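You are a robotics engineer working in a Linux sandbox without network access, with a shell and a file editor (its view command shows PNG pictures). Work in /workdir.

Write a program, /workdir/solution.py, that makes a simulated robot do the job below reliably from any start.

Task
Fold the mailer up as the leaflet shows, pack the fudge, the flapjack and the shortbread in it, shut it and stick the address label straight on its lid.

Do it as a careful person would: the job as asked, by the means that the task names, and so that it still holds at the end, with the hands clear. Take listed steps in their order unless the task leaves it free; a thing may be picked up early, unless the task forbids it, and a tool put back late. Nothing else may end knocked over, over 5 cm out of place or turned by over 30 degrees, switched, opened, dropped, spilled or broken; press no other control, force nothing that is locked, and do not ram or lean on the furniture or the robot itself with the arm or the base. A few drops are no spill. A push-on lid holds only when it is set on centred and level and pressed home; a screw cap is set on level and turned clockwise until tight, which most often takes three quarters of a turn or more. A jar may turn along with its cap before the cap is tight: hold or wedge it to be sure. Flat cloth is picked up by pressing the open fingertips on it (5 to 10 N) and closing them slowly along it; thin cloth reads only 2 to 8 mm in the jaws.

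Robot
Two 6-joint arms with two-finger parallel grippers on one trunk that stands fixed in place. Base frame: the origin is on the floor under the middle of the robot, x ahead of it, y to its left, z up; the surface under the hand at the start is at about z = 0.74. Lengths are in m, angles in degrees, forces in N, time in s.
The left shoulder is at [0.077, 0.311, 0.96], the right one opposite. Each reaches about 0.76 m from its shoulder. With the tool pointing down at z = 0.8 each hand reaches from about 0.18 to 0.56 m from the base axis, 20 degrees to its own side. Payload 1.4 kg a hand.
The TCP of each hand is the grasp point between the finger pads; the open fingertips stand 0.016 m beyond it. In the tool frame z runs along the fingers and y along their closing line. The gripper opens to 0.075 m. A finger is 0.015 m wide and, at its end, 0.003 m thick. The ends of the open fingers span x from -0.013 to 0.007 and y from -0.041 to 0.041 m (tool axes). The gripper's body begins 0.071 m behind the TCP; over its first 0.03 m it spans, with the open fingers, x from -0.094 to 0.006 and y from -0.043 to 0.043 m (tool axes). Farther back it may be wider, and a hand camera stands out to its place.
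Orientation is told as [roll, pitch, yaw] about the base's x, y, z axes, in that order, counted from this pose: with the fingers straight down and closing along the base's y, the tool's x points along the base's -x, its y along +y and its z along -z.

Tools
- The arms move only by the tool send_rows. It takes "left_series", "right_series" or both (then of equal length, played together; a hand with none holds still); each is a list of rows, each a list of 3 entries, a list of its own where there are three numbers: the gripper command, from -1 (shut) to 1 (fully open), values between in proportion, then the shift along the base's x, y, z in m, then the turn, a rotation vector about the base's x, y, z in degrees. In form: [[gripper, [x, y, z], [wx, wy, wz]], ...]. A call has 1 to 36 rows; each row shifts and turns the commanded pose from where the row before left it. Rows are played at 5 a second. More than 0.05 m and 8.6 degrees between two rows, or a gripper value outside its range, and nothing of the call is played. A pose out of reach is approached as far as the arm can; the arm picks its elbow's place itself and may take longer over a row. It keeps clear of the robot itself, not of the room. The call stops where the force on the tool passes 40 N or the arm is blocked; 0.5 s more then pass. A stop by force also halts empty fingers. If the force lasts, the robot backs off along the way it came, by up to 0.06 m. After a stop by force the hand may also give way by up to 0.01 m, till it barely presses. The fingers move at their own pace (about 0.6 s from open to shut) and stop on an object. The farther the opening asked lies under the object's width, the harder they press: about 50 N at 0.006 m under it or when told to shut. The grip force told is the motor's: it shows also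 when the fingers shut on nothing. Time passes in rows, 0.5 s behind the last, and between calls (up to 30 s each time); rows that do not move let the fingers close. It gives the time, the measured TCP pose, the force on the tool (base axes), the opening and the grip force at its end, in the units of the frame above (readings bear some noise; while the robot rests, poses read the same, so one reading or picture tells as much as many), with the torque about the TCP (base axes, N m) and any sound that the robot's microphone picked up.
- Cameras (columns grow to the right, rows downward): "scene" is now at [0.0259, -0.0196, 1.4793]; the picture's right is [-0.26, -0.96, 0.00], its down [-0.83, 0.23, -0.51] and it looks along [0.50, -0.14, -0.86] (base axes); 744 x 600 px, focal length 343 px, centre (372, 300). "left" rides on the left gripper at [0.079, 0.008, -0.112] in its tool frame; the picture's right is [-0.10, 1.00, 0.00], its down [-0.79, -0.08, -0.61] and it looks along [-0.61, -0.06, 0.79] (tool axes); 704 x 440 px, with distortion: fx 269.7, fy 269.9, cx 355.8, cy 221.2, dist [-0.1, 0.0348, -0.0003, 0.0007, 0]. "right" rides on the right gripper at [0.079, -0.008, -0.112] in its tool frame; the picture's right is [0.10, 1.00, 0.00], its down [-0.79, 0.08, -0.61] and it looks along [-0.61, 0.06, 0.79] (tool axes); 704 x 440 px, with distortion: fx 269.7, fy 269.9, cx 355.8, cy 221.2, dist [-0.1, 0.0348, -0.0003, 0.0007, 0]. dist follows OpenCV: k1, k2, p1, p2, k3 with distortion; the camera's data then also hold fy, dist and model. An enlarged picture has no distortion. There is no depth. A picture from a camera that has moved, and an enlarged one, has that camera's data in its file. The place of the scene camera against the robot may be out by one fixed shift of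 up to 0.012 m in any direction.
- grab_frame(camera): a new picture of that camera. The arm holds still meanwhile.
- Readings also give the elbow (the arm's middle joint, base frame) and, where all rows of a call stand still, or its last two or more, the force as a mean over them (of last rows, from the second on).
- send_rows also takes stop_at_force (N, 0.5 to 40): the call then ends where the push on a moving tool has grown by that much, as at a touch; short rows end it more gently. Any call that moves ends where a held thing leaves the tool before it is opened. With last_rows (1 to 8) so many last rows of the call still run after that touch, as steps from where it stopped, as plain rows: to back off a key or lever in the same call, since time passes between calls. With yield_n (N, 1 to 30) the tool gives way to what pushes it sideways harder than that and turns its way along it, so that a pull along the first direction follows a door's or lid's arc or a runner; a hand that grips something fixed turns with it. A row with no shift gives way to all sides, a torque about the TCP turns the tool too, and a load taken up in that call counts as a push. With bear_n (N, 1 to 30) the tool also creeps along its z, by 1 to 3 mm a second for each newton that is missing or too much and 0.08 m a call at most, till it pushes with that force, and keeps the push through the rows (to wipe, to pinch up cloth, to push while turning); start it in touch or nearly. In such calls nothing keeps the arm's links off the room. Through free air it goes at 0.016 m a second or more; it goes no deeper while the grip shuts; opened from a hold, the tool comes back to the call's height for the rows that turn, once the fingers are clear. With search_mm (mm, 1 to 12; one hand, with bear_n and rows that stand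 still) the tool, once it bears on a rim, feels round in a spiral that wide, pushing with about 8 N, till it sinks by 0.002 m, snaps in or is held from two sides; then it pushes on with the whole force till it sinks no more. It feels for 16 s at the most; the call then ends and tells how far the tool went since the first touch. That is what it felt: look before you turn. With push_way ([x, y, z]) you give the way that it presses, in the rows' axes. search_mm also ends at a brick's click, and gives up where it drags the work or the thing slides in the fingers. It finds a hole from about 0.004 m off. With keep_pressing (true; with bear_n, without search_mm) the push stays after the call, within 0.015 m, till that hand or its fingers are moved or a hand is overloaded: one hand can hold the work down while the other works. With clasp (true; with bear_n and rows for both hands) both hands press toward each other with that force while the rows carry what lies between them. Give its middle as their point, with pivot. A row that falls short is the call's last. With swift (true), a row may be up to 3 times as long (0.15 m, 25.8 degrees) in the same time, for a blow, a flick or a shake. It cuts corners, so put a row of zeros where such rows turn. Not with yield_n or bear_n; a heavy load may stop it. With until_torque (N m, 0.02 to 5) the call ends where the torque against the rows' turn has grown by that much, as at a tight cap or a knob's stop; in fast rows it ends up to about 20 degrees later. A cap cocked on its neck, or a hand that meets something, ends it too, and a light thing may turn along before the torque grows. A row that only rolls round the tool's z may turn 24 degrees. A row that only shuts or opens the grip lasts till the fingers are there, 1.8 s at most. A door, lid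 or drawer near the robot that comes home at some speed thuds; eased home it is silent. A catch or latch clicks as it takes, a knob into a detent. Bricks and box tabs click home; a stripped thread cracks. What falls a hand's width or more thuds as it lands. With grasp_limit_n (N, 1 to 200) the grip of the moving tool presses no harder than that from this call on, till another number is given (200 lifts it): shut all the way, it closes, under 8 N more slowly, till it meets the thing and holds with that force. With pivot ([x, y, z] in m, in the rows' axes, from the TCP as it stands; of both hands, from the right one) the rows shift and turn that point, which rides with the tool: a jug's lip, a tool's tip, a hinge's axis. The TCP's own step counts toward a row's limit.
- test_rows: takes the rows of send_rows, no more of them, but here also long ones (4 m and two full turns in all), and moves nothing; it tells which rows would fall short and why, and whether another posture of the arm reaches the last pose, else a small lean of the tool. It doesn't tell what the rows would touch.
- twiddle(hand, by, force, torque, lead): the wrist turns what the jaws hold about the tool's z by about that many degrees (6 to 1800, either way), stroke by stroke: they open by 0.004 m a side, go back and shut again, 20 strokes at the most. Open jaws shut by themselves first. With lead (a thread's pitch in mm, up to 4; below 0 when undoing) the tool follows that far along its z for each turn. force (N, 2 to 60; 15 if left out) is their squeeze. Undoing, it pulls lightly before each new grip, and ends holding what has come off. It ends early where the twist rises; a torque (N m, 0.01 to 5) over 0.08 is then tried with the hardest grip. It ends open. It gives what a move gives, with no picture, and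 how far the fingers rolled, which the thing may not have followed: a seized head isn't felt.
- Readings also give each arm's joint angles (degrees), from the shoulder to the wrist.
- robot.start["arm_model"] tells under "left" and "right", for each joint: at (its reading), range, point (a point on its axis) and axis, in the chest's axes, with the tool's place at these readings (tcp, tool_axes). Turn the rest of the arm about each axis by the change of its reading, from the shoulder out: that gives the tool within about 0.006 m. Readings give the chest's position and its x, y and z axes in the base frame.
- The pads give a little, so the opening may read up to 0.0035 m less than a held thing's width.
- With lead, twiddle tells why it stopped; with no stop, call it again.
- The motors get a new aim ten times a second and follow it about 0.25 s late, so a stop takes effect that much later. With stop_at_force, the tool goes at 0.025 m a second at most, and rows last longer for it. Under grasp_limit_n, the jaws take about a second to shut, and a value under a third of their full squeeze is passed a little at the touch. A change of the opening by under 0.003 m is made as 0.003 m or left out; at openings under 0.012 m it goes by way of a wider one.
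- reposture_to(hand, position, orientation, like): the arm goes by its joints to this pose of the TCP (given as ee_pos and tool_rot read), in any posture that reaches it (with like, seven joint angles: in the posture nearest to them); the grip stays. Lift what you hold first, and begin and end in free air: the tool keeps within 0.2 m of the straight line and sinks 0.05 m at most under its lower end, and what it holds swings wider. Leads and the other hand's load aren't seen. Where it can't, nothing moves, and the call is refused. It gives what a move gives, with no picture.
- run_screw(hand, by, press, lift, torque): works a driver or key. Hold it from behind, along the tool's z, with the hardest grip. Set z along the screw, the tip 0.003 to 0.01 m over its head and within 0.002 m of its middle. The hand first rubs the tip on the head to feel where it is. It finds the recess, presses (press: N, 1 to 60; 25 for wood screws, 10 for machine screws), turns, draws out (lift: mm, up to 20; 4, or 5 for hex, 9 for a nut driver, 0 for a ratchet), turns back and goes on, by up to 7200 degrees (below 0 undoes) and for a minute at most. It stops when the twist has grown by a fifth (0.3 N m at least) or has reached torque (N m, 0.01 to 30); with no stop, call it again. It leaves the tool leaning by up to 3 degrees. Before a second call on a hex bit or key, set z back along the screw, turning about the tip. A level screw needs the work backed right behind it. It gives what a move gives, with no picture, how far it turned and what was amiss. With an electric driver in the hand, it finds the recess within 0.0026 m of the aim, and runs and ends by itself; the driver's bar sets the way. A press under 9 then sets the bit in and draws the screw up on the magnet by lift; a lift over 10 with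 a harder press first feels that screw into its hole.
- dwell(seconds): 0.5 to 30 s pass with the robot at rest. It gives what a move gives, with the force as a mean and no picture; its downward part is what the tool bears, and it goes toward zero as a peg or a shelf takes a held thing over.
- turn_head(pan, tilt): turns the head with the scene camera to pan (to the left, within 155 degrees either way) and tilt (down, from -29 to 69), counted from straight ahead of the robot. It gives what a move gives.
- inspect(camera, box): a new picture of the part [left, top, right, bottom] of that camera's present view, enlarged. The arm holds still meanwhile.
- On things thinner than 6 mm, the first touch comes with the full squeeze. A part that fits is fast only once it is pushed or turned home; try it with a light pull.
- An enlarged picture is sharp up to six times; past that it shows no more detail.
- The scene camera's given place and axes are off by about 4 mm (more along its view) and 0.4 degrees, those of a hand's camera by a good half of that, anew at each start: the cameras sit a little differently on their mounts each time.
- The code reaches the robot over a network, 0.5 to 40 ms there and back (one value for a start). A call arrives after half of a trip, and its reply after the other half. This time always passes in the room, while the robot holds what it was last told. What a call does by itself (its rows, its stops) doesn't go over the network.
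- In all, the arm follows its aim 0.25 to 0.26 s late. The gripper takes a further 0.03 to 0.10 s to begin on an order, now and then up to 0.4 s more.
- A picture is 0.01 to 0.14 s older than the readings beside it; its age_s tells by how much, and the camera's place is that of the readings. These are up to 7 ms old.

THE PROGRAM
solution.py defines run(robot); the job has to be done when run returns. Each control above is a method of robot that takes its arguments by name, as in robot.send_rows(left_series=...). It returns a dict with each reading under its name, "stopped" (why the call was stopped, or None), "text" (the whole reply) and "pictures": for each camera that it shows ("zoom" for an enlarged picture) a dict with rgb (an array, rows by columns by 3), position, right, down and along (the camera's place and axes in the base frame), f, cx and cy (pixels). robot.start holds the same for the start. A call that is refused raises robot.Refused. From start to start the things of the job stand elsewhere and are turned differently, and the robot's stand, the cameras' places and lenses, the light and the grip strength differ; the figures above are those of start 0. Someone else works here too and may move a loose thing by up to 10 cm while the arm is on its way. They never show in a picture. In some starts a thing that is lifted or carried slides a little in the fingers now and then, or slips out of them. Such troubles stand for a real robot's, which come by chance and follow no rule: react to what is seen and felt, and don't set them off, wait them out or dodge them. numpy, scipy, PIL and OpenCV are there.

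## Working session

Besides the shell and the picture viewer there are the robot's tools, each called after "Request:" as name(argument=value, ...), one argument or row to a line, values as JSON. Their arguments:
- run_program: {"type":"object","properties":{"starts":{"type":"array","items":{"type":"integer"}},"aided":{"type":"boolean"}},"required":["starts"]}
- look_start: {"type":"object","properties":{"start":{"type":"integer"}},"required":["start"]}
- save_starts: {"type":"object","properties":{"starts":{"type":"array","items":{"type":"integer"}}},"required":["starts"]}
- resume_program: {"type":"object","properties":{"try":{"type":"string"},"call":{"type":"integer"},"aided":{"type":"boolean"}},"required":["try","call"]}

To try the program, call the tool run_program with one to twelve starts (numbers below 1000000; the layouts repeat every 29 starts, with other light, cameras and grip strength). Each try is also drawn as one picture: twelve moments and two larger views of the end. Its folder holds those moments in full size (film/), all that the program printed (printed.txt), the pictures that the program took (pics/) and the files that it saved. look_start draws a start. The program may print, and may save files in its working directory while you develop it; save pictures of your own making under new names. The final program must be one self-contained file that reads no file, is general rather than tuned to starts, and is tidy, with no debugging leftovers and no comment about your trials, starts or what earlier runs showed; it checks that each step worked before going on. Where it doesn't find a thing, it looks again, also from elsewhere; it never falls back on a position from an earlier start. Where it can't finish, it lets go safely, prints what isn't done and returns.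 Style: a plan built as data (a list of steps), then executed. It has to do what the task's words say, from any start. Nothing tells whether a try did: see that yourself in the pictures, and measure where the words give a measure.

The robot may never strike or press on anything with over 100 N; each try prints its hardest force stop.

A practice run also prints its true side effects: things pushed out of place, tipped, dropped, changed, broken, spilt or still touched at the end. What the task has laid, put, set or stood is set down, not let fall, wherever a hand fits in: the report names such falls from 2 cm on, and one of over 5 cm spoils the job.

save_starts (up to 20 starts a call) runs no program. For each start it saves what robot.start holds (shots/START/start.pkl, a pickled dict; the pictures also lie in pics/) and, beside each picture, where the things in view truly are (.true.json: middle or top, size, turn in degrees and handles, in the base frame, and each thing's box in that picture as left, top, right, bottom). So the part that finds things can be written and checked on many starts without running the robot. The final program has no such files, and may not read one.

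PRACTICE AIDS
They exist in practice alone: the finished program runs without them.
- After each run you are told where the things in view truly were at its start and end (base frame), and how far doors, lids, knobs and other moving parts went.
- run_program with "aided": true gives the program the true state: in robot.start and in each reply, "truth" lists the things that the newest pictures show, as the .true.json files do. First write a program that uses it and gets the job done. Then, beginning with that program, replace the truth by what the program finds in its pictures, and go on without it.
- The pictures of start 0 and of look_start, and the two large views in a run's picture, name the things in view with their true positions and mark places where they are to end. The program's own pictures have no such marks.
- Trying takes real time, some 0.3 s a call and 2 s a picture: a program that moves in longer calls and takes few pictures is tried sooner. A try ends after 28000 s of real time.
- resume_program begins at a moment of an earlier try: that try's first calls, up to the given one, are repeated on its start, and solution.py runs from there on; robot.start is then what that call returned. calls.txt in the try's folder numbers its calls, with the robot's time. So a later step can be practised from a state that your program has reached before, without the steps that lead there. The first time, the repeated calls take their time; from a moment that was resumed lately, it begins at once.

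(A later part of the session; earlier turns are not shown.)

```bash
cd /workdir && cat src/c_rig.py
```

```text
class Frame:
    """The frame of a panel of the mailer: as the mailer's own while all lies flat, and folded along with the panel."""

    def __init__(self, box, panel='base'):
        self.R, middle = (each[NAMES.index(panel)] for each in place_panels(box))
        self.origin = middle - self.R[:, 2] * CARD / 2

    def out(self, aim):
        return aim._replace(point=self.origin + self.R @ aim.point, R=self.R @ aim.R, force=self.R @ aim.force)

    def into(self, aim):
        return aim._replace(point=(aim.point - self.origin) @ self.R, R=self.R.T @ aim.R, force=aim.force @ self.R)


def frame_at(x, y, yaw=-90):
    return Frame(dict(FLAT, x=x, y=y, yaw=yaw))


def ramp(a, b):
    """The rows over which a push is built up, so that the hand touches gently."""
    return (min(norm(b.force), 9) - norm(a.force)) / 2.3


ROOM = frame_at(0, 0)
Block = namedtuple('Block', 'middle way size')      # a thing that stands on the table; its size along its way, across it and up
# Hand poses for calibration: distance ahead, distance aside, height, lean aside, lean ahead, roll.
LOOKOUTS = ((410, 110, 145, 40, 10, 235), (340, 155, 125, 35, -20, 215), (420, 130, 130, -10, -10, 190),
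            (385, 185, 130, 40, 10, 100), (310, 150, 145, 10, -25, 65))


class Rig:
    """Moves the hands and keeps track of the mailer."""

    def __init__(self, robot):
        self.robot = robot
        self.arm = {hand: Arm(hand, robot.start) for hand in SIDE}
        self.box, self.overview, self.scene_shift = None, None, np.zeros(6)
        self.grips, self.blocks, self.rolled, self.clicks = {}, [], [], 0

    @property
    def frame(self):
        return Frame(dict(self.box, z=0, roll=0, pitch=0))

    def on(self, panel, aim, **changes):
        """An aim at the flat blank, carried along with that panel."""
        return self.frame.into(Frame(dict(self.box, **changes), panel).out(aim))

    def aim(self, hand):
        return self.frame.into(self.arm[hand].aim)

    def now(self, hand, at=None):
        return self.frame.into(self.arm[hand].now(at))

    def ease(self, hand, aims, frame=None):
        frame = frame or self.frame
        return min(self.arm[hand].ease(frame.out(aim)) for aim in aims)

    def outline(self):
        """Points on the mailer's edges, in its own frame."""
        Rs, ts = place_panels(dict(self.box, x=0, y=0, yaw=0))
        return (np.einsum('nij,nj->ni', Rs[EDGE_PANEL], EDGE_POINT) + ts[EDGE_PANEL] - TABLE * Z)[::2]

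    def room(self, points, x, y, yaw=-90):
        """How near these points of the mailer's frame come to the other things, with the mailer at that place."""
        points, least = points @ spin(Z, yaw).T + V(x, y, 0), np.inf
        for middle, way, size in self.blocks:
            beside = abs((points - middle) @ np.c_[way, cross(Z, way)]) - size[:2] / 2
            least = min(least, np.maximum(beside.max(1), points[:, 2] - size[2]).min())
        return least

    def lane(self, x, wish, points=()):
        """The y near the wished one that leaves room for the mailer and for those points of its frame."""
        points = np.array([*self.outline(), *points])
        return float(min(range(-144, 164, 4), key=lambda y: 12 * max(0, 16 - self.room(points, x, y)) + abs(y - wish)))

    def waypoint(self, start, end):
        """A place (x, y, yaw) between two others by which the mailer best passes the other things."""
        points = self.outline()

        def cost(via):
            places = [a + u * (b - a) for a, b in ((start, via), (via, end)) for u in (.33, .67, 1)]
            return sum(max(0, 8 - self.room(points, *place)) ** 2 for place in places) + norm(via - (start + end) / 2)

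        vias = [start + (end - start) * V(.5, .5, turned) + V(ahead, aside, 0)
                for ahead in (0, -25, 25) for aside in (0, -20, 20, -45, 45) for turned in (.5, .15, .85)]
        return min((via for via in vias if via[0] >= min(start[0], end[0], 320)), key=cost)

    def take(self, reply):
        for arm in self.arm.values():
            arm.take(reply)
        self.clicks += str(reply.get('heard')).count('click')
        return reply

    def move(self, paths, frame=None, step=35, turn=7, rest=0, **options):
        """Leads each hand through its aims, both in time with each other; step and turn are the most for one row."""
        frame = frame or self.frame
        aims = {hand: [self.arm[hand].aim] for hand in paths}
        for k in range(max(map(len, paths.values()))):
            legs = {hand: (aims[hand][-1], frame.out(path[min(k, len(path) - 1)])) for hand, path in paths.items()}
            count = int(np.ceil(max(max(norm(b.point - a.about(b.at).point) / step, norm(wof(b.R @ a.R.T)) / turn, ramp(a, b), .1) for a, b in legs.values())))
            for hand, (a, b) in legs.items():
                aims[hand] += [self.arm[hand].between(a, b, (j + 1) / count) for j in range(count)]
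        queue = [dict(zip(aims, now)) for now in zip(*aims.values())][1:]
        queue += queue[-1:] * rest
        while queue:
            rows, done = self.rows(queue)
            reply = self.take(self.robot.send_rows(**{hand + '_series': [row[hand] for row in rows] for hand in queue[0]}, **options))
            stop = reply['stopped'] or ('out of reach' in reply['text'] and 'out of reach')
            if stop:
                row = re.search(r'row (\d+)', reply['text'])
                done = done[:int(row.group(1)) if row else 1]
            for hand, arm in self.arm.items():
                arm.aim = queue[done[-1]].get(hand, arm.aim)
                if stop:
                    arm.rebase()
                elif hand in queue[0]:
                    arm.told = arm.order(arm.aim)
            queue = queue[done[-1] + 1:]
            short = re.findall(r'short by ([\d.]+) m and ([\d.]+) deg', reply['text'])
            slight = stop == 'out of reach' and short and (np.array(short, float) < (.008, 7)).all()
            if stop and not slight and 'left the tool' not in stop:
                for arm in self.arm.values():
                    arm.relax()
                raise Trouble('the arm was stopped: ' + stop)
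        if any(not self.arm[hand].aim.width and not 1 < self.arm[hand].width < 6 for hand in self.grips):
            raise Trouble('the mailer is not in the jaws')

    def rows(self, queue):
        """The rows of one call that lead through the first aims of the queue, and the aim that each row leads to."""
        told, rows, done = {hand: self.arm[hand].told for hand in queue[0]}, [], []
        for k, aims in enumerate(queue):
            goal = {hand: self.arm[hand].order(aim) for hand, aim in aims.items()}
            steps = {hand: (goal[hand][0] - told[hand][0], wof(goal[hand][1] @ told[hand][1].T)) for hand in aims}
            parts = int(max(max(norm(shift) / 49, norm(swing) / 8.5) for shift, swing in steps.values())) + 1
            if len(rows) + parts > 36:
                break
            rows += [{hand: [float(np.clip(aims[hand].width / OPEN * 2 - 1, -1, 1)), (shift / parts / 1e3).tolist(), (swing / parts).tolist()]
                      for hand, (shift, swing) in steps.items()}] * parts
            done += [k] * parts
            told = goal
        return rows, done

    def settle(self, *hands, within=1.5):
        """Takes out what the hands hang short of their aims."""
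        for _ in range(3):
            off = [hand for hand in hands if norm(self.arm[hand].miss() * V(1, 1, 1, 2, 2, 2)) > within]
            if not off:
                return
            for hand in off:
                self.arm[hand].retrim()
            self.move({hand: [ROOM.into(self.arm[hand].aim)] for hand in off}, ROOM, rest=1)

    def forget_trim(self, *hands):
        for hand in hands:
            self.arm[hand].trim = np.zeros(6)

    def insist(self, hand, way, within=3, most=8, slacken=True):
        """Pushes harder, or less hard, along that way till the hand is level with its aim."""
        extra = 0
        for _ in range(4):
            short = (self.aim(hand).point - self.now(hand).point) @ way
            more = np.clip(extra + short * (.25 + .25 * way[2] ** 2), -most * slacken, most) - extra
            if abs(short) < within or abs(more) < .3:
                break
            extra, aims = extra + more, {each: [self.aim(each)] for each in SIDE}
            try:
                self.move({hand: [self.aim(hand)._replace(force=self.aim(hand).force + more * way)]}, rest=1)
            except Trouble:
                return self.move(aims, rest=1)

    def check_card(self, what, *hands):
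        """Makes sure that these hands have shut on card, and hard."""
        for wide in (14, 20, 14):
            weak = [hand for hand in hands if self.arm[hand].squeeze < 25]
            if weak:
                self.move({hand: [self.aim(hand)._replace(width=width) for width in (wide, wide, wide, 0)] for hand in weak}, rest=3, grasp_limit_n=200)
        if not all(1 < self.arm[hand].width < 5 and self.arm[hand].squeeze > 25 for hand in hands):
            raise Trouble(f'{what} is not firmly in the jaws')

    def attach(self, hand, panel):
        """Notes where the jaws have shut on an upright panel, and that the panel now lies between them."""
        held = Frame(self.box, panel)
        normal, now = held.R[:, 2] * V(1, 1, 0), self.arm[hand].now()
        self.shift(normal * (held.into(now).point[2] - CARD / 2) / (normal @ normal) @ self.frame.R)
        self.grips[hand] = panel, Frame(self.box, panel).into(now._replace(R=self.arm[hand].aim.R))

    def carry(self, hand, **changes):
        return self.on(*self.grips[hand], **changes)

    def shift(self, by):
        self.box['x'], self.box['y'] = (self.frame.origin + self.frame.R @ by)[:2]

    def park(self, *hands):
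        hands = hands or SIDE
        self.forget_trim(*hands)
        self.move({hand: [Aim(V(SIDE[hand] * 360, 290, 210), axes(-Z, V(SIDE[hand], -1, 0)))] for hand in hands}, ROOM)
        for hand in hands:
            if self.arm[hand].adrift:
                self.anchor(hand)

    def anchor(self, hand):
        """Tells the motors their pose outright, which clears what stops have added to the shifts."""
        arm, (p, R) = self.arm[hand], self.arm[hand].told
        turn = Rotation.from_matrix(R @ UPRIGHT).as_euler('xyz', degrees=True)
        with suppress(self.robot.Refused):
            self.take(self.robot.reposture_to(hand=hand, position=(p / 1e3).tolist(), orientation=turn.tolist(), like=arm.joints))
            arm.adrift = False

    def stand_aside(self, *hands):
        self.forget_trim(*hands)
        self.move({hand: [Aim(V(SIDE[hand] * 500, 210, 230), axes(-Z, V(SIDE[hand], -1, 0)))] for hand in hands}, ROOM)

    def withdraw(self):
        """Lets go, and takes the hands out of the work along their fingers."""
        self.grips.clear()
        for hand, arm in self.arm.items():
            arm.relax()
            free = ROOM.into(arm.aim)._replace(width=max(arm.aim.width, min(arm.width + 16, OPEN)))
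            out = free.moved(-70 * free.R[:, 2])
            for path in ([free] * 4, [out], [out.moved((210 - out.point[2]) * Z)]) * int(free.point[2] < 190):
                try:
                    self.move({hand: path}, ROOM, step=20)
                except Trouble:
                    with suppress(Trouble):
                        self.move({hand: [ROOM.into(arm.aim).moved(V(0, 20 * np.sign(450 - arm.aim.point[0]), 20))]}, ROOM)
        for hand in SIDE:
            with suppress(Trouble):
                self.park(hand)

    # ------------------------------------------------------------ looking
    def scene(self):
        self.overview = self.robot.grab_frame(camera='scene')['pictures']['scene']
        view = View(self.overview)
        view.move(self.scene_shift)
        return view

    def zoom(self, centre, radius):
        """An enlarged scene picture round that place of the base frame."""
        wide = View(self.overview)
        u, v = wide.project(centre)
        half = min(wide.f[0] * radius / ((centre - wide.eye) @ wide.R[2]), 290)
        u, v = np.clip(u, half * 1.24, wide.rgb.shape[1] - half * 1.24), np.clip(v, half, wide.rgb.shape[0] - half)
        view = View(self.robot.inspect(camera='scene', box=[int(u - half * 1.24), int(v - half), int(u + half * 1.24), int(v + half)])['pictures']['zoom'])
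        view.move(self.scene_shift)
        return view

    def hand_view(self, hand, corrected=True):
        view, arm = View(self.robot.grab_frame(camera=hand)['pictures'][hand]), self.arm[hand]
        if corrected:
            (p, R), now = arm.read, arm.now(np.zeros(3))
            view.eye = now.point + now.R @ ((view.eye - p) @ R + arm.mount[:3])
            view.R = view.R @ R @ Rw(arm.mount[3:]).T @ now.R.T
        return view

    def find_blank(self, **slack):
        box = {**FLAT, **(self.box or {}), **search_blank(self.scene())}
        view = self.zoom(Frame(box).out(Aim(V(0, 80, 0), np.eye(3))).point, 290)
        box, shift, share, _ = fit(view, box, dict(x=20, y=20, yaw=4, **slack), (12, 8, 5, 3, 1.5, 1.2))
        if share < .45:
            raise Trouble('the flat mailer is not to be seen')
        self.box, self.scene_shift = box, self.scene_shift + shift
        return share

    def look(self, guesses=({},), **slack):
        """Brings the mailer's place and the named angles up to date from the scene camera, by the guess that fits best."""
        def best(places):
            view = self.zoom(Frame(places[0]).out(Aim(V(0, 40, 70), np.eye(3))).point, 250)
            return ranked(view, [dict(place, **guess) for place in places for guess in guesses], {'x': 10, 'y': 10, 'yaw': 3, **slack}, (12, 8, 5, 3, 1.5, 1.2))[0]

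        box, share = best([self.box])
        if share < .52 and not self.grips:
            moved, better = best(self.places_round(dict(self.box, **guesses[0])))
            box, share = (moved, better) if better > share + .06 else (box, share)
        self.box = box
        return share

    def places_round(self, box):
        """The likeliest places of the mailer all round the one where it was."""
        view = self.zoom(self.frame.origin + self.frame.R @ V(0, 40, 70), 330)
        places = [dict(box, x=box['x'] + ahead, y=box['y'] + aside, yaw=box['yaw'] + turn)
                  for ahead in range(-105, 106, 35) for aside in range(-105, 106, 35) for turn in (-14, 0, 14)]
        return [place for place, _ in ranked(view, places, dict(x=25, y=25, yaw=8), (16, 10, 6, 3))[:4]]

    def look_down(self, hand, guesses=({},), **slack):
        """As look, but with the hand's camera, if that sees enough."""
        box, share = ranked(self.hand_view(hand), [dict(self.box, **guess) for guess in guesses], {'x': 6, 'y': 6, 'yaw': 2, **slack}, (16, 10, 6, 3, 1.5, 1.2))[0]
        if share > .38:
            self.box = box

    def search(self, what, hand, finder, centre, radius):
        """Looks for a thing with the scene camera, and then from above with that hand's."""
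        found = finder(self.scene(), centre, radius)
        found = found and finder(self.zoom(found.middle, 130), found.middle, 110)
        for ahead, aside in ((0, 0), (-90, 60), (40, -110)):
            if not found:
                self.move({hand: [Aim(V(-centre[1] + SIDE[hand] * aside, 400 + ahead, 200), spin(X, 10) @ axes(-Z, -Y), OPEN)]}, ROOM, rest=1)
                found = finder(self.hand_view(hand), centre, radius)
        if not found:
            raise Trouble(f'the {what} is not to be seen')
        return found

    def wait(self, seconds):
        self.take(self.robot.dwell(seconds=seconds))

    def calibrate(self):
        """Learns each joint's reading error, and where the cameras sit, from hand pictures of the flat mailer."""
        weights, lines, values = V(1, 1, 1, 5, 5, 5), [], []
        centre = V(self.box['x'], self.box['y'], TABLE)
        for ahead, aside, height, lean, pitch, roll in LOOKOUTS:
            self.move({hand: [Aim(V(s * aside - .7 * self.box['y'], ahead, height),
                                  spin(Y, s * lean) @ spin(X, -pitch) @ axes(-Z, V(s * sin(roll), cos(roll), 0)), at=np.zeros(3))]
                       for hand, s in SIDE.items()}, ROOM, rest=1)
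            for k, hand in enumerate(SIDE):
                view, (p, R) = self.hand_view(hand, False), self.arm[hand].read
                _, shift, share, doubt = fit(view, self.box, dict(ex=10, ey=10, ez=8, wx=4, wy=4, wz=4), (24, 16, 10, 10, 6, 6, 3, 3, 1.5, 1.2))
                if share > .42 and max(doubt.values()) < 2.5:
                    line = np.zeros((6, 27))
                    line[:, 12 * k:12 * k + 12] = np.c_[jacobian(hand, p, R, view.eye), np.kron(np.eye(2), R)]
                    line[:, 24:] = -np.c_[np.r_[X, 0, 0, 0], np.r_[Y, 0, 0, 0], np.r_[cross(Z, view.eye - centre) * np.pi / 180, Z]]
                    lines.append(line * weights[:, None])
                    values.append(shift * weights)
        A, b = np.array(lines), np.array(values)
        spread = np.r_[np.tile([.6, .6, .6, 3, 3, 3, 2.5, 2.5, 2.5, .25, .25, .25], 2), 10, 10, .4]
        if min(A[:, 0, 0].astype(bool).sum(), A[:, 0, 12].astype(bool).sum()) < 4:
            raise Trouble('the hand cameras did not see the mailer')
        x = np.linalg.solve(np.einsum('nij,nik->jk', A, A) + np.diag(spread ** -2.), np.einsum('nij,ni->j', A, b))
        if np.sqrt(np.mean((A @ x - b) ** 2)) > 1.6:
            raise Trouble('the hand pictures do not agree')
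        for k, arm in enumerate(self.arm.values()):
            arm.offsets, arm.mount = x[12 * k:12 * k + 6], x[12 * k + 6:12 * k + 12]
            arm.aim = arm.now()
        eye = View(self.overview).eye + self.scene_shift[:3]
        self.scene_shift += np.r_[V(*x[24:26], 0) + cross(Z, eye - centre) * np.radians(x[26]), 0, 0, x[26]]
        self.box.update(x=self.box['x'] + x[24], y=self.box['y'] + x[25], yaw=self.box['yaw'] + x[26])
```

```bash
cd /workdir && cat src/a_arm.py src/dev.py
```

```text
"""Folds a roll-end mailer, packs three sweets in it, shuts it and labels it.

Lengths are in mm, angles in degrees, forces in N. The mailer's own frame has its origin under the
middle of its base, X to the right, Y toward the lid and Z up.
"""
import copy
import re
from collections import namedtuple
from contextlib import suppress

import cv2
import numpy as np
from scipy.spatial.transform import Rotation

X, Y, Z = np.eye(3)
SIDE = {'left': -1, 'right': 1}
OTHER = {'left': 'right', 'right': 'left'}


class Trouble(Exception):
    """A step did not work."""


def V(*values):
    return np.array(values, float)


def sin(degrees):
    return np.sin(np.radians(degrees))


def cos(degrees):
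    return np.cos(np.radians(degrees))


def atan(y, x):
    return np.degrees(np.arctan2(y, x))


def norm(v):
    return float(np.linalg.norm(v))


def unit(v):
    return np.asarray(v, float) / norm(v)


def cross(a, b):
    return V(a[1] * b[2] - a[2] * b[1], a[2] * b[0] - a[0] * b[2], a[0] * b[1] - a[1] * b[0])


def spin(axis, degrees):
    k = np.array([[0, -axis[2], axis[1]], [axis[2], 0, -axis[0]], [-axis[1], axis[0], 0]])
    return np.eye(3) + sin(degrees) * k + (1 - cos(degrees)) * k @ k


def Rw(vector):
    return Rotation.from_rotvec(vector, degrees=True).as_matrix()


def wof(R):
    return Rotation.from_matrix(R).as_rotvec(degrees=True)


def axes(z, x):
    """Tool axes with the fingers along z and the hand's camera toward x."""
    z = unit(z)
    x = unit(x - z * (x @ z))
    return np.c_[x, cross(z, x), z]


# ---------------------------------------------------------------- the arms
UPPER_ARM, FOREARM, WRIST, HAND, HAND_OFFSET = 264, 252.2, 73.9, 166.1, 44.7
JOINT_RANGE = np.array([[-148, 173], [-88, 118], [2, 175], [-87, 87], [3, 177], [-117, 117]])
SERVO = V(80, 80, 80, 20, 10, 10) * 1e3 * np.pi / 180      # N mm for each degree of lag
GEARS = V(40, 40, 40, 2.5, 2.5, 2.5) * 1e3                 # N mm for each degree that the motors do not read
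STRETCH = 14                                               # this near its full reach the arm is not where it reads
TRUNK = V(164, 869)                                        # the hands keep ahead of this x or above this z
UPRIGHT = np.diag([-1., 1, -1])                            # the tool's axes where its readings are zero
TIP = V(-2, 0, 16)
OPEN = 75


def arm_shape(hand, p, R):
    """Joint angles, spare reach, and a point and an axis for each joint, with the TCP at p."""
    s, z = SIDE[hand], R[:, 2]
    root, knuckle = V(60, -300 * s, 960), p - z * HAND - R[:, 0] * HAND_OFFSET
    pan = atan(knuckle[1] - root[1], knuckle[0] - root[0])
    ahead, left = V(cos(pan), sin(pan), 0), V(-sin(pan), cos(pan), 0)
    u = unit(z - left * (z @ left))
    shoulder, wrist = root + 20 * ahead, knuckle - u * WRIST
    r, height = (wrist - shoulder) @ ahead, wrist[2] - shoulder[2]
    spare = UPPER_ARM + FOREARM - np.hypot(r, height)
    span = min(np.hypot(r, height), UPPER_ARM + FOREARM - 1e-3)
    rise = atan(height, r) + np.degrees(np.arccos(np.clip((UPPER_ARM ** 2 + span ** 2 - FOREARM ** 2) / (2 * UPPER_ARM * span), -1, 1)))
    elbow = shoulder + UPPER_ARM * (ahead * cos(rise) + Z * sin(rise))
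    dip = atan(elbow[2] - wrist[2], (wrist - elbow) @ ahead)
    k = cross(u, left)
    joints = V(s * pan, 90 - rise, 13.8 + rise + dip, atan(-u[2], u @ ahead) - dip - 13.76,
               90 - s * np.degrees(np.arcsin(np.clip(z @ left, -1, 1))), s * atan(R[:, 0] @ cross(k, z), -R[:, 0] @ k))
    return joints, spare, np.array([root, shoulder, elbow, wrist, knuckle, knuckle]), np.array([Z, left, left, left, k, z])


def jacobian(hand, p, R, point):
    """Shift of the point and turn of the tool for a degree of each joint."""
    _, _, points, directions = arm_shape(hand, p, R)
    return np.r_[np.cross(directions, point - points).T * np.pi / 180, directions.T]


def bent(hand, p, R, change):
    """The pose after each joint has turned by so many degrees."""
    _, _, points, directions = arm_shape(hand, p, R)
    for point, direction, angle in reversed(list(zip(points, directions, change))):
        turn = spin(direction, angle)
        p, R = point + turn @ (p - point), turn @ R
    return p, R


class Aim(namedtuple('Aim', 'point R width at force', defaults=(0, TIP, np.zeros(3)))):
    """The tool's point `at` is to lie at `point`, with axes R and that opening, and to push with `force`."""

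    def tcp(self):
        return self.point - self.R @ self.at

    def about(self, at):
        return self._replace(point=self.tcp() + self.R @ at, at=at)

    def moved(self, by, **changes):
        return self._replace(point=self.point + by, **changes)

    def toward(self, other, u):
        start = self.about(other.at)
        return Aim(start.point + u * (other.point - start.point), Rw(u * wof(other.R @ self.R.T)) @ self.R,
                   self.width + u * (other.width - self.width), other.at, self.force + u * (other.force - self.force))


class Arm:
    """Keeps apart where a hand truly is, what its motors read and what they are told."""

    def __init__(self, hand, reading):
        self.hand = hand
        self.offsets, self.mount, self.trim = np.zeros(6), np.zeros(6), np.zeros(6)
        self.aim = Aim(np.zeros(3), np.eye(3), reading[hand + '_gripper_width'] * 1e3)
        self.take(reading)
        self.rebase()
        self.relax()

    def take(self, reading):
        turn = Rotation.from_euler('xyz', reading[self.hand + '_tool_rot'], degrees=True).as_matrix()
        self.read = np.array(reading[self.hand + '_ee_pos']) * 1e3, turn @ UPRIGHT
        self.width = reading[self.hand + '_gripper_width'] * 1e3
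        self.squeeze = reading[self.hand + '_grasp_force']
        self.force = np.array(reading[self.hand + '_force'])
        self.joints = list(reading[self.hand + '_joint angles'])

    def rebase(self):
        """After a stop the motors are told about what they read."""
        self.told, self.adrift = self.read, True

    def relax(self):
        self.aim, self.trim = self.now()._replace(force=np.zeros(3)), np.zeros(6)

    def torques(self, aim):
        return jacobian(self.hand, aim.tcp(), aim.R, aim.point)[:3].T @ aim.force * 180 / np.pi

    def now(self, at=None):
        """Where the hand truly is."""
        at = self.aim.at if at is None else at
        load = self.torques(self.aim) / GEARS if self.aim.force.any() else 0
        p, R = bent(self.hand, *self.read, self.offsets - load)
        return self.aim._replace(point=p + R @ at, R=R, at=at)

    def order(self, aim):
        """The pose to tell the motors, so that the hand truly meets the aim and pushes as it says; the wrist may give up a few degrees."""
        s = SIDE[self.hand]
        p, R = bent(self.hand, aim.tcp(), aim.R, self.trim - self.offsets + self.torques(aim) * (1 / SERVO + 1 / GEARS))
        for _ in range(3):
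            joints = arm_shape(self.hand, p, R)[0]
            over = np.clip(np.clip(joints, *JOINT_RANGE.T) - joints, -4, 4) * V(0, 0, 0, 1, -s, s)
            if over.any():
                eased = bent(self.hand, p, R, over)[1]
                p, R = p + (R - eased) @ aim.at, eased
        return p, R

    def ease(self, aim):
        """How far the aim lies inside the arm's reach, its joints' ranges and the room that the trunk leaves it; roughly in degrees."""
        (p, R), s = self.order(aim), SIDE[self.hand]
        told, spare, _, _ = arm_shape(self.hand, p, R)
        joints = np.array([told, arm_shape(self.hand, aim.tcp(), aim.R)[0] - self.offsets * V(s, 1, 1, 1, -s, s)] if aim.force.any() else told)
        half = max(43, aim.width / 2 + 32)
        hull = p + np.array([(x, y, z) for x, y, z in ((-94, half, -71), (6, half, -71), (-94, 43, -101), (101, 16, -116)) for y in (y, -y)]) @ R.T
        return min((spare - STRETCH) / 2, (joints - JOINT_RANGE[:, 0]).min(), (JOINT_RANGE[:, 1] - joints).min(), (hull[:, ::2] - TRUNK).max(1).min() / 1.5)

    def between(self, a, b, u):
        """The aim part of the way from a to b. Wide turns go as the joints would, which keeps the wrist in its range."""
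        aim, s = a.toward(b, u), SIDE[self.hand]
        if u < 1 and norm(wof(b.R @ a.R.T)) > 35:
            change = arm_shape(self.hand, b.tcp(), b.R)[0] - arm_shape(self.hand, a.tcp(), a.R)[0]
            return aim._replace(R=bent(self.hand, a.tcp(), a.R, u * change * V(s, 1, 1, 1, -s, s))[1])
        return aim

    def miss(self):
        now = self.now()
        return np.r_[self.aim.point - now.point, wof(self.aim.R @ now.R.T)]

    def retrim(self):
        J = jacobian(self.hand, self.aim.tcp(), self.aim.R, self.aim.point) * V(1, 1, 1, 3, 3, 3)[:, None]
        self.trim = np.clip(self.trim + .8 * np.linalg.solve(J.T @ J + .2 * np.eye(6), J.T @ (self.miss() * V(1, 1, 1, 3, 3, 3))), -4, 4)


import json, pickle, base64, traceback, time
np.set_printoptions(precision=1, suppress=True, linewidth=220)
LOG = open('log.txt', 'a')
def log(*a): print(*a, file=LOG, flush=True)
TN={'front':'front wall','back':'back wall','lid':'lid','flap':'tuck flap'}
for S_,s_ in(('R','right'),('L','left')):
    for a_,b_ in(('fear','front ear'),('bear','back ear'),('wing','lid wing'),('outer','outer wall'),('top','wall top'),('inner','inner wall')): TN[a_+S_]=s_+' '+b_
TR={'mailer '+v:k for k,v in TN.items()}
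class Spy:
    def __init__(s, robot, n=0): s.r, s.n, s.start, s.Refused, s.T, s.last, s.said = robot, n, robot.start, robot.Refused, {}, None, ''
    def __getattr__(s, name):
        def call(**k):
            r = s.last = getattr(s.r, name)(**k); s.n += 1
            s.seen = r.get('truth') or []
            for x in s.seen: s.T[x['name']] = x
            if 'clock' in r: s.clock = r['clock']
            if 'click' in r.get('text','') or 'thud' in r.get('text',''): log(s.n,'  SOUND',[l for l in r['text'].split('\n') if 'click' in l or 'thud' in l],[k for k in r if 'ound' in k or 'hear' in k])
            if r.get('stopped'): log(s.n, '  STOP', r['stopped'][:70])
            return r
        return call
    def truth(s):
        o = []
        for x in s.seen:
            if x['name'] == 'mailer': o.append('M(%d %d %d|%g t%g)' % (*(np.array(x['centre']) * 1e3 - [0, 0, 741]).round(), x['yaw'], x['tilt']))
            elif x['name'] in TINTS and 'mailer' in s.T:
                m = s.T['mailer']; v = (np.array(x['centre']) - m['centre']) * 1e3 @ spin(Z, m['yaw'])
                if norm(v) < 150: o.append('%s(%.0f %.0f %.0f|%.0f t%g)' % (x['name'][:3], *v, (x['yaw'] - m['yaw']) % 180 - 90, x.get('tilt', 0)))
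            elif x['name'] == 'address label': o.append('LAB(%d %d %d|%g t%g)' % (*(np.array(x['centre']) * 1e3).round(), x['yaw'], x['tilt']) + str(x.get('foot_top_z')))
            elif 'now' in x and abs(x['now']) > 1.5: o.append('%s=%.0f' % (TR.get(x['name'], x['name']), x['now']))
        d = {x['name']: x for x in s.seen}
        if 'mailer back wall' not in d and 'mailer lid' in d and 'mailer' in d and abs(d['mailer lid']['now']) < 8:
            m = d['mailer']; v = (np.array(d['mailer lid']['centre']) - m['centre']) * 1e3
            o.append('back~%.0f' % atan(v[2], v @ spin(Z, m['yaw']) @ Y - BACK))
        return ' '.join(o)
def brief(b): return '(%.1f %.1f|%.1f) ' % (b['x'], b['y'], b['yaw']) + ' '.join('%s=%.0f' % (k, b[k]) for k in FLAT if abs(b[k]) > 1.5)
_fit = fit
def fit(view, box, slack, *a, **k):
    r = _fit(view, box, slack, *a, **k)
    if 'ex' not in slack and slack.get('yaw') != 8 and not QUIET: log('   fit', brief(r[0]), 'q%.2f' % r[2], ' '.join('%s~%.1f' % kv for kv in r[3].items() if kv[1] > 1.5))
    return r
class Dev(Job):
    quiet = False
    def move(s, paths, *a, **k):
        import sys
        f = sys._getframe(1); s.robot.r.tag = tag = '%s:%d' % (f.f_code.co_name, f.f_lineno)
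        try: return Job.move(s, paths, *a, **k)
        finally:
            r = s.robot.last; M = s.frame.R if s.box else np.eye(3)
            extra = [l[:160] for l in r['text'].split('\n') if l and not l.startswith(('left_', 'right_', 'chest', 'head', 'stopped', 'clock', 'left joints', 'right joints'))]
            o = []
            for h in paths:
                a = s.arm[h]; m = -a.miss()
                o.append(f"{h[0]} {m[:3] @ M}{m[3:] @ M} F{(a.force @ M).round().astype(int)} w{a.width:.1f}/{r[h + '_grasp_force']:.0f}")
                if LAG: o.append('lag%s' % np.round(arm_shape(h, *a.told)[0] - arm_shape(h, *a.read)[0], 2).tolist() + str(arm_shape(h, *a.read)[0].round().astype(int)))
            if tag.split(':')[0] not in ('park', 'calibrate') or extra or LAG: log(s.robot.n, '%.0fs' % r['clock'], tag, *o, *extra, s.robot.truth())
            if f.f_code.co_name in PEEK and s.box:
                cam = PEEK[f.f_code.co_name]
                if cam == 'scene': Job.zoom(s, s.frame.origin + s.frame.R @ V(0, 20, 40), 200)
                else: s.robot.grab_frame(camera=cam if cam in SIDE else list(paths)[0])
    def zoom(s, *a):
        v = Job.zoom(s, *a); log(s.robot.n, '  zoom', s.robot.truth()); return v
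    def packed(s, name):
        v = share_inside(s.zoom(s.frame.origin, 190), name, s.frame); log('   inside', name, '%.2f' % v); return v > .3
    def label_in_jaws(s):
        r = Job.label_in_jaws(s); log('   in jaws', V(*r)); return r
    def wait(s, t): Job.wait(s, t); log(s.robot.n, 'wait', t, s.robot.truth())
    def calibrate(s):
        Job.calibrate(s)
        log('cal', *[(a.offsets, a.mount) for a in s.arm.values()], s.scene_shift, brief(s.box))
    def save(s, name):
        d = {k: v for k, v in s.__dict__.items() if k not in ('robot', 'arm', 'overview')}
        d['arm'] = {h: dict(a.__dict__, aim=tuple(a.aim)) for h, a in s.arm.items()}
        d['grips'] = {h: (p, tuple(a)) for h, (p, a) in s.grips.items()}
        d['blocks'] = [tuple(b) for b in s.blocks]
        d['overview'] = {k: v for k, v in s.overview.items() if k != 'rgb'}
        pickle.dump((s.robot.n, d), open('state_%s.pkl' % name, 'wb')); log('== saved', name, 'at call', s.robot.n, '%.0fs' % s.robot.clock, s.robot.truth())
    def load(s, blob):
        s.robot.n, d = pickle.loads(base64.b64decode(blob))
        for h, a in d.pop('arm').items(): s.arm[h].__dict__.update(a, aim=Aim(*a['aim']))
        s.rolled = [h for h in SIDE if d['box']['outer' + 'LR'[SIDE[h] > 0]] > 80]
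        s.__dict__.update(d); s.blocks = [Block(*b) for b in s.blocks]; s.box = dict(FLAT, **s.box); s.grips = {h: (p, Aim(*a)) for h, (p, a) in s.grips.items()}; s.overview['rgb'] = np.zeros((600, 744, 3), np.uint8)
LAG = QUIET = False
PEEK = {}
LAST = 99
for _n in ('find_sweet', 'find_label'):
    def _w(f, n):
        def g(*a):
            r = f(*a); log('   ', n, a[1] if n == 'find_sweet' else '', r and (r.middle, round(float(atan(r.way[1], r.way[0]))), round(float(r.misfit), 1))); return r
        return g
    globals()[_n] = _w(globals()[_n], _n)
def steps(g, first):
    for k, (what, step, *details) in enumerate(PLAN):
        if not first <= k <= LAST: continue
        def spied(job, *d):
            try: step(job, *d)
            except Exception as e: log('!! step', k, what, [(f.name, f.lineno) for f in traceback.extract_tb(e.__traceback__)][1:], repr(e)[:200]); raise
        if not attempt(g, what, spied, *details): return log('GAVE UP at', k)
        g.save('%02d' % k)
def run(robot):
    g = DEV(Spy(robot))
    try:
        if STATE: g.load(STATE)
        main(g)
    except Exception:
        import sys; e = sys.exc_info(); log('EXC', [(f.name, f.lineno) for f in traceback.extract_tb(e[2])], repr(e[1])); print(repr(e[1]))
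def main(g): steps(g, FIRST)
DEV = Dev
def _b(s):
    r = Job.bracketed(s); log('   bracketed %.0f %.0f' % r, 'ff', s.aim('right').force); return r
Dev.bracketed = _b
```

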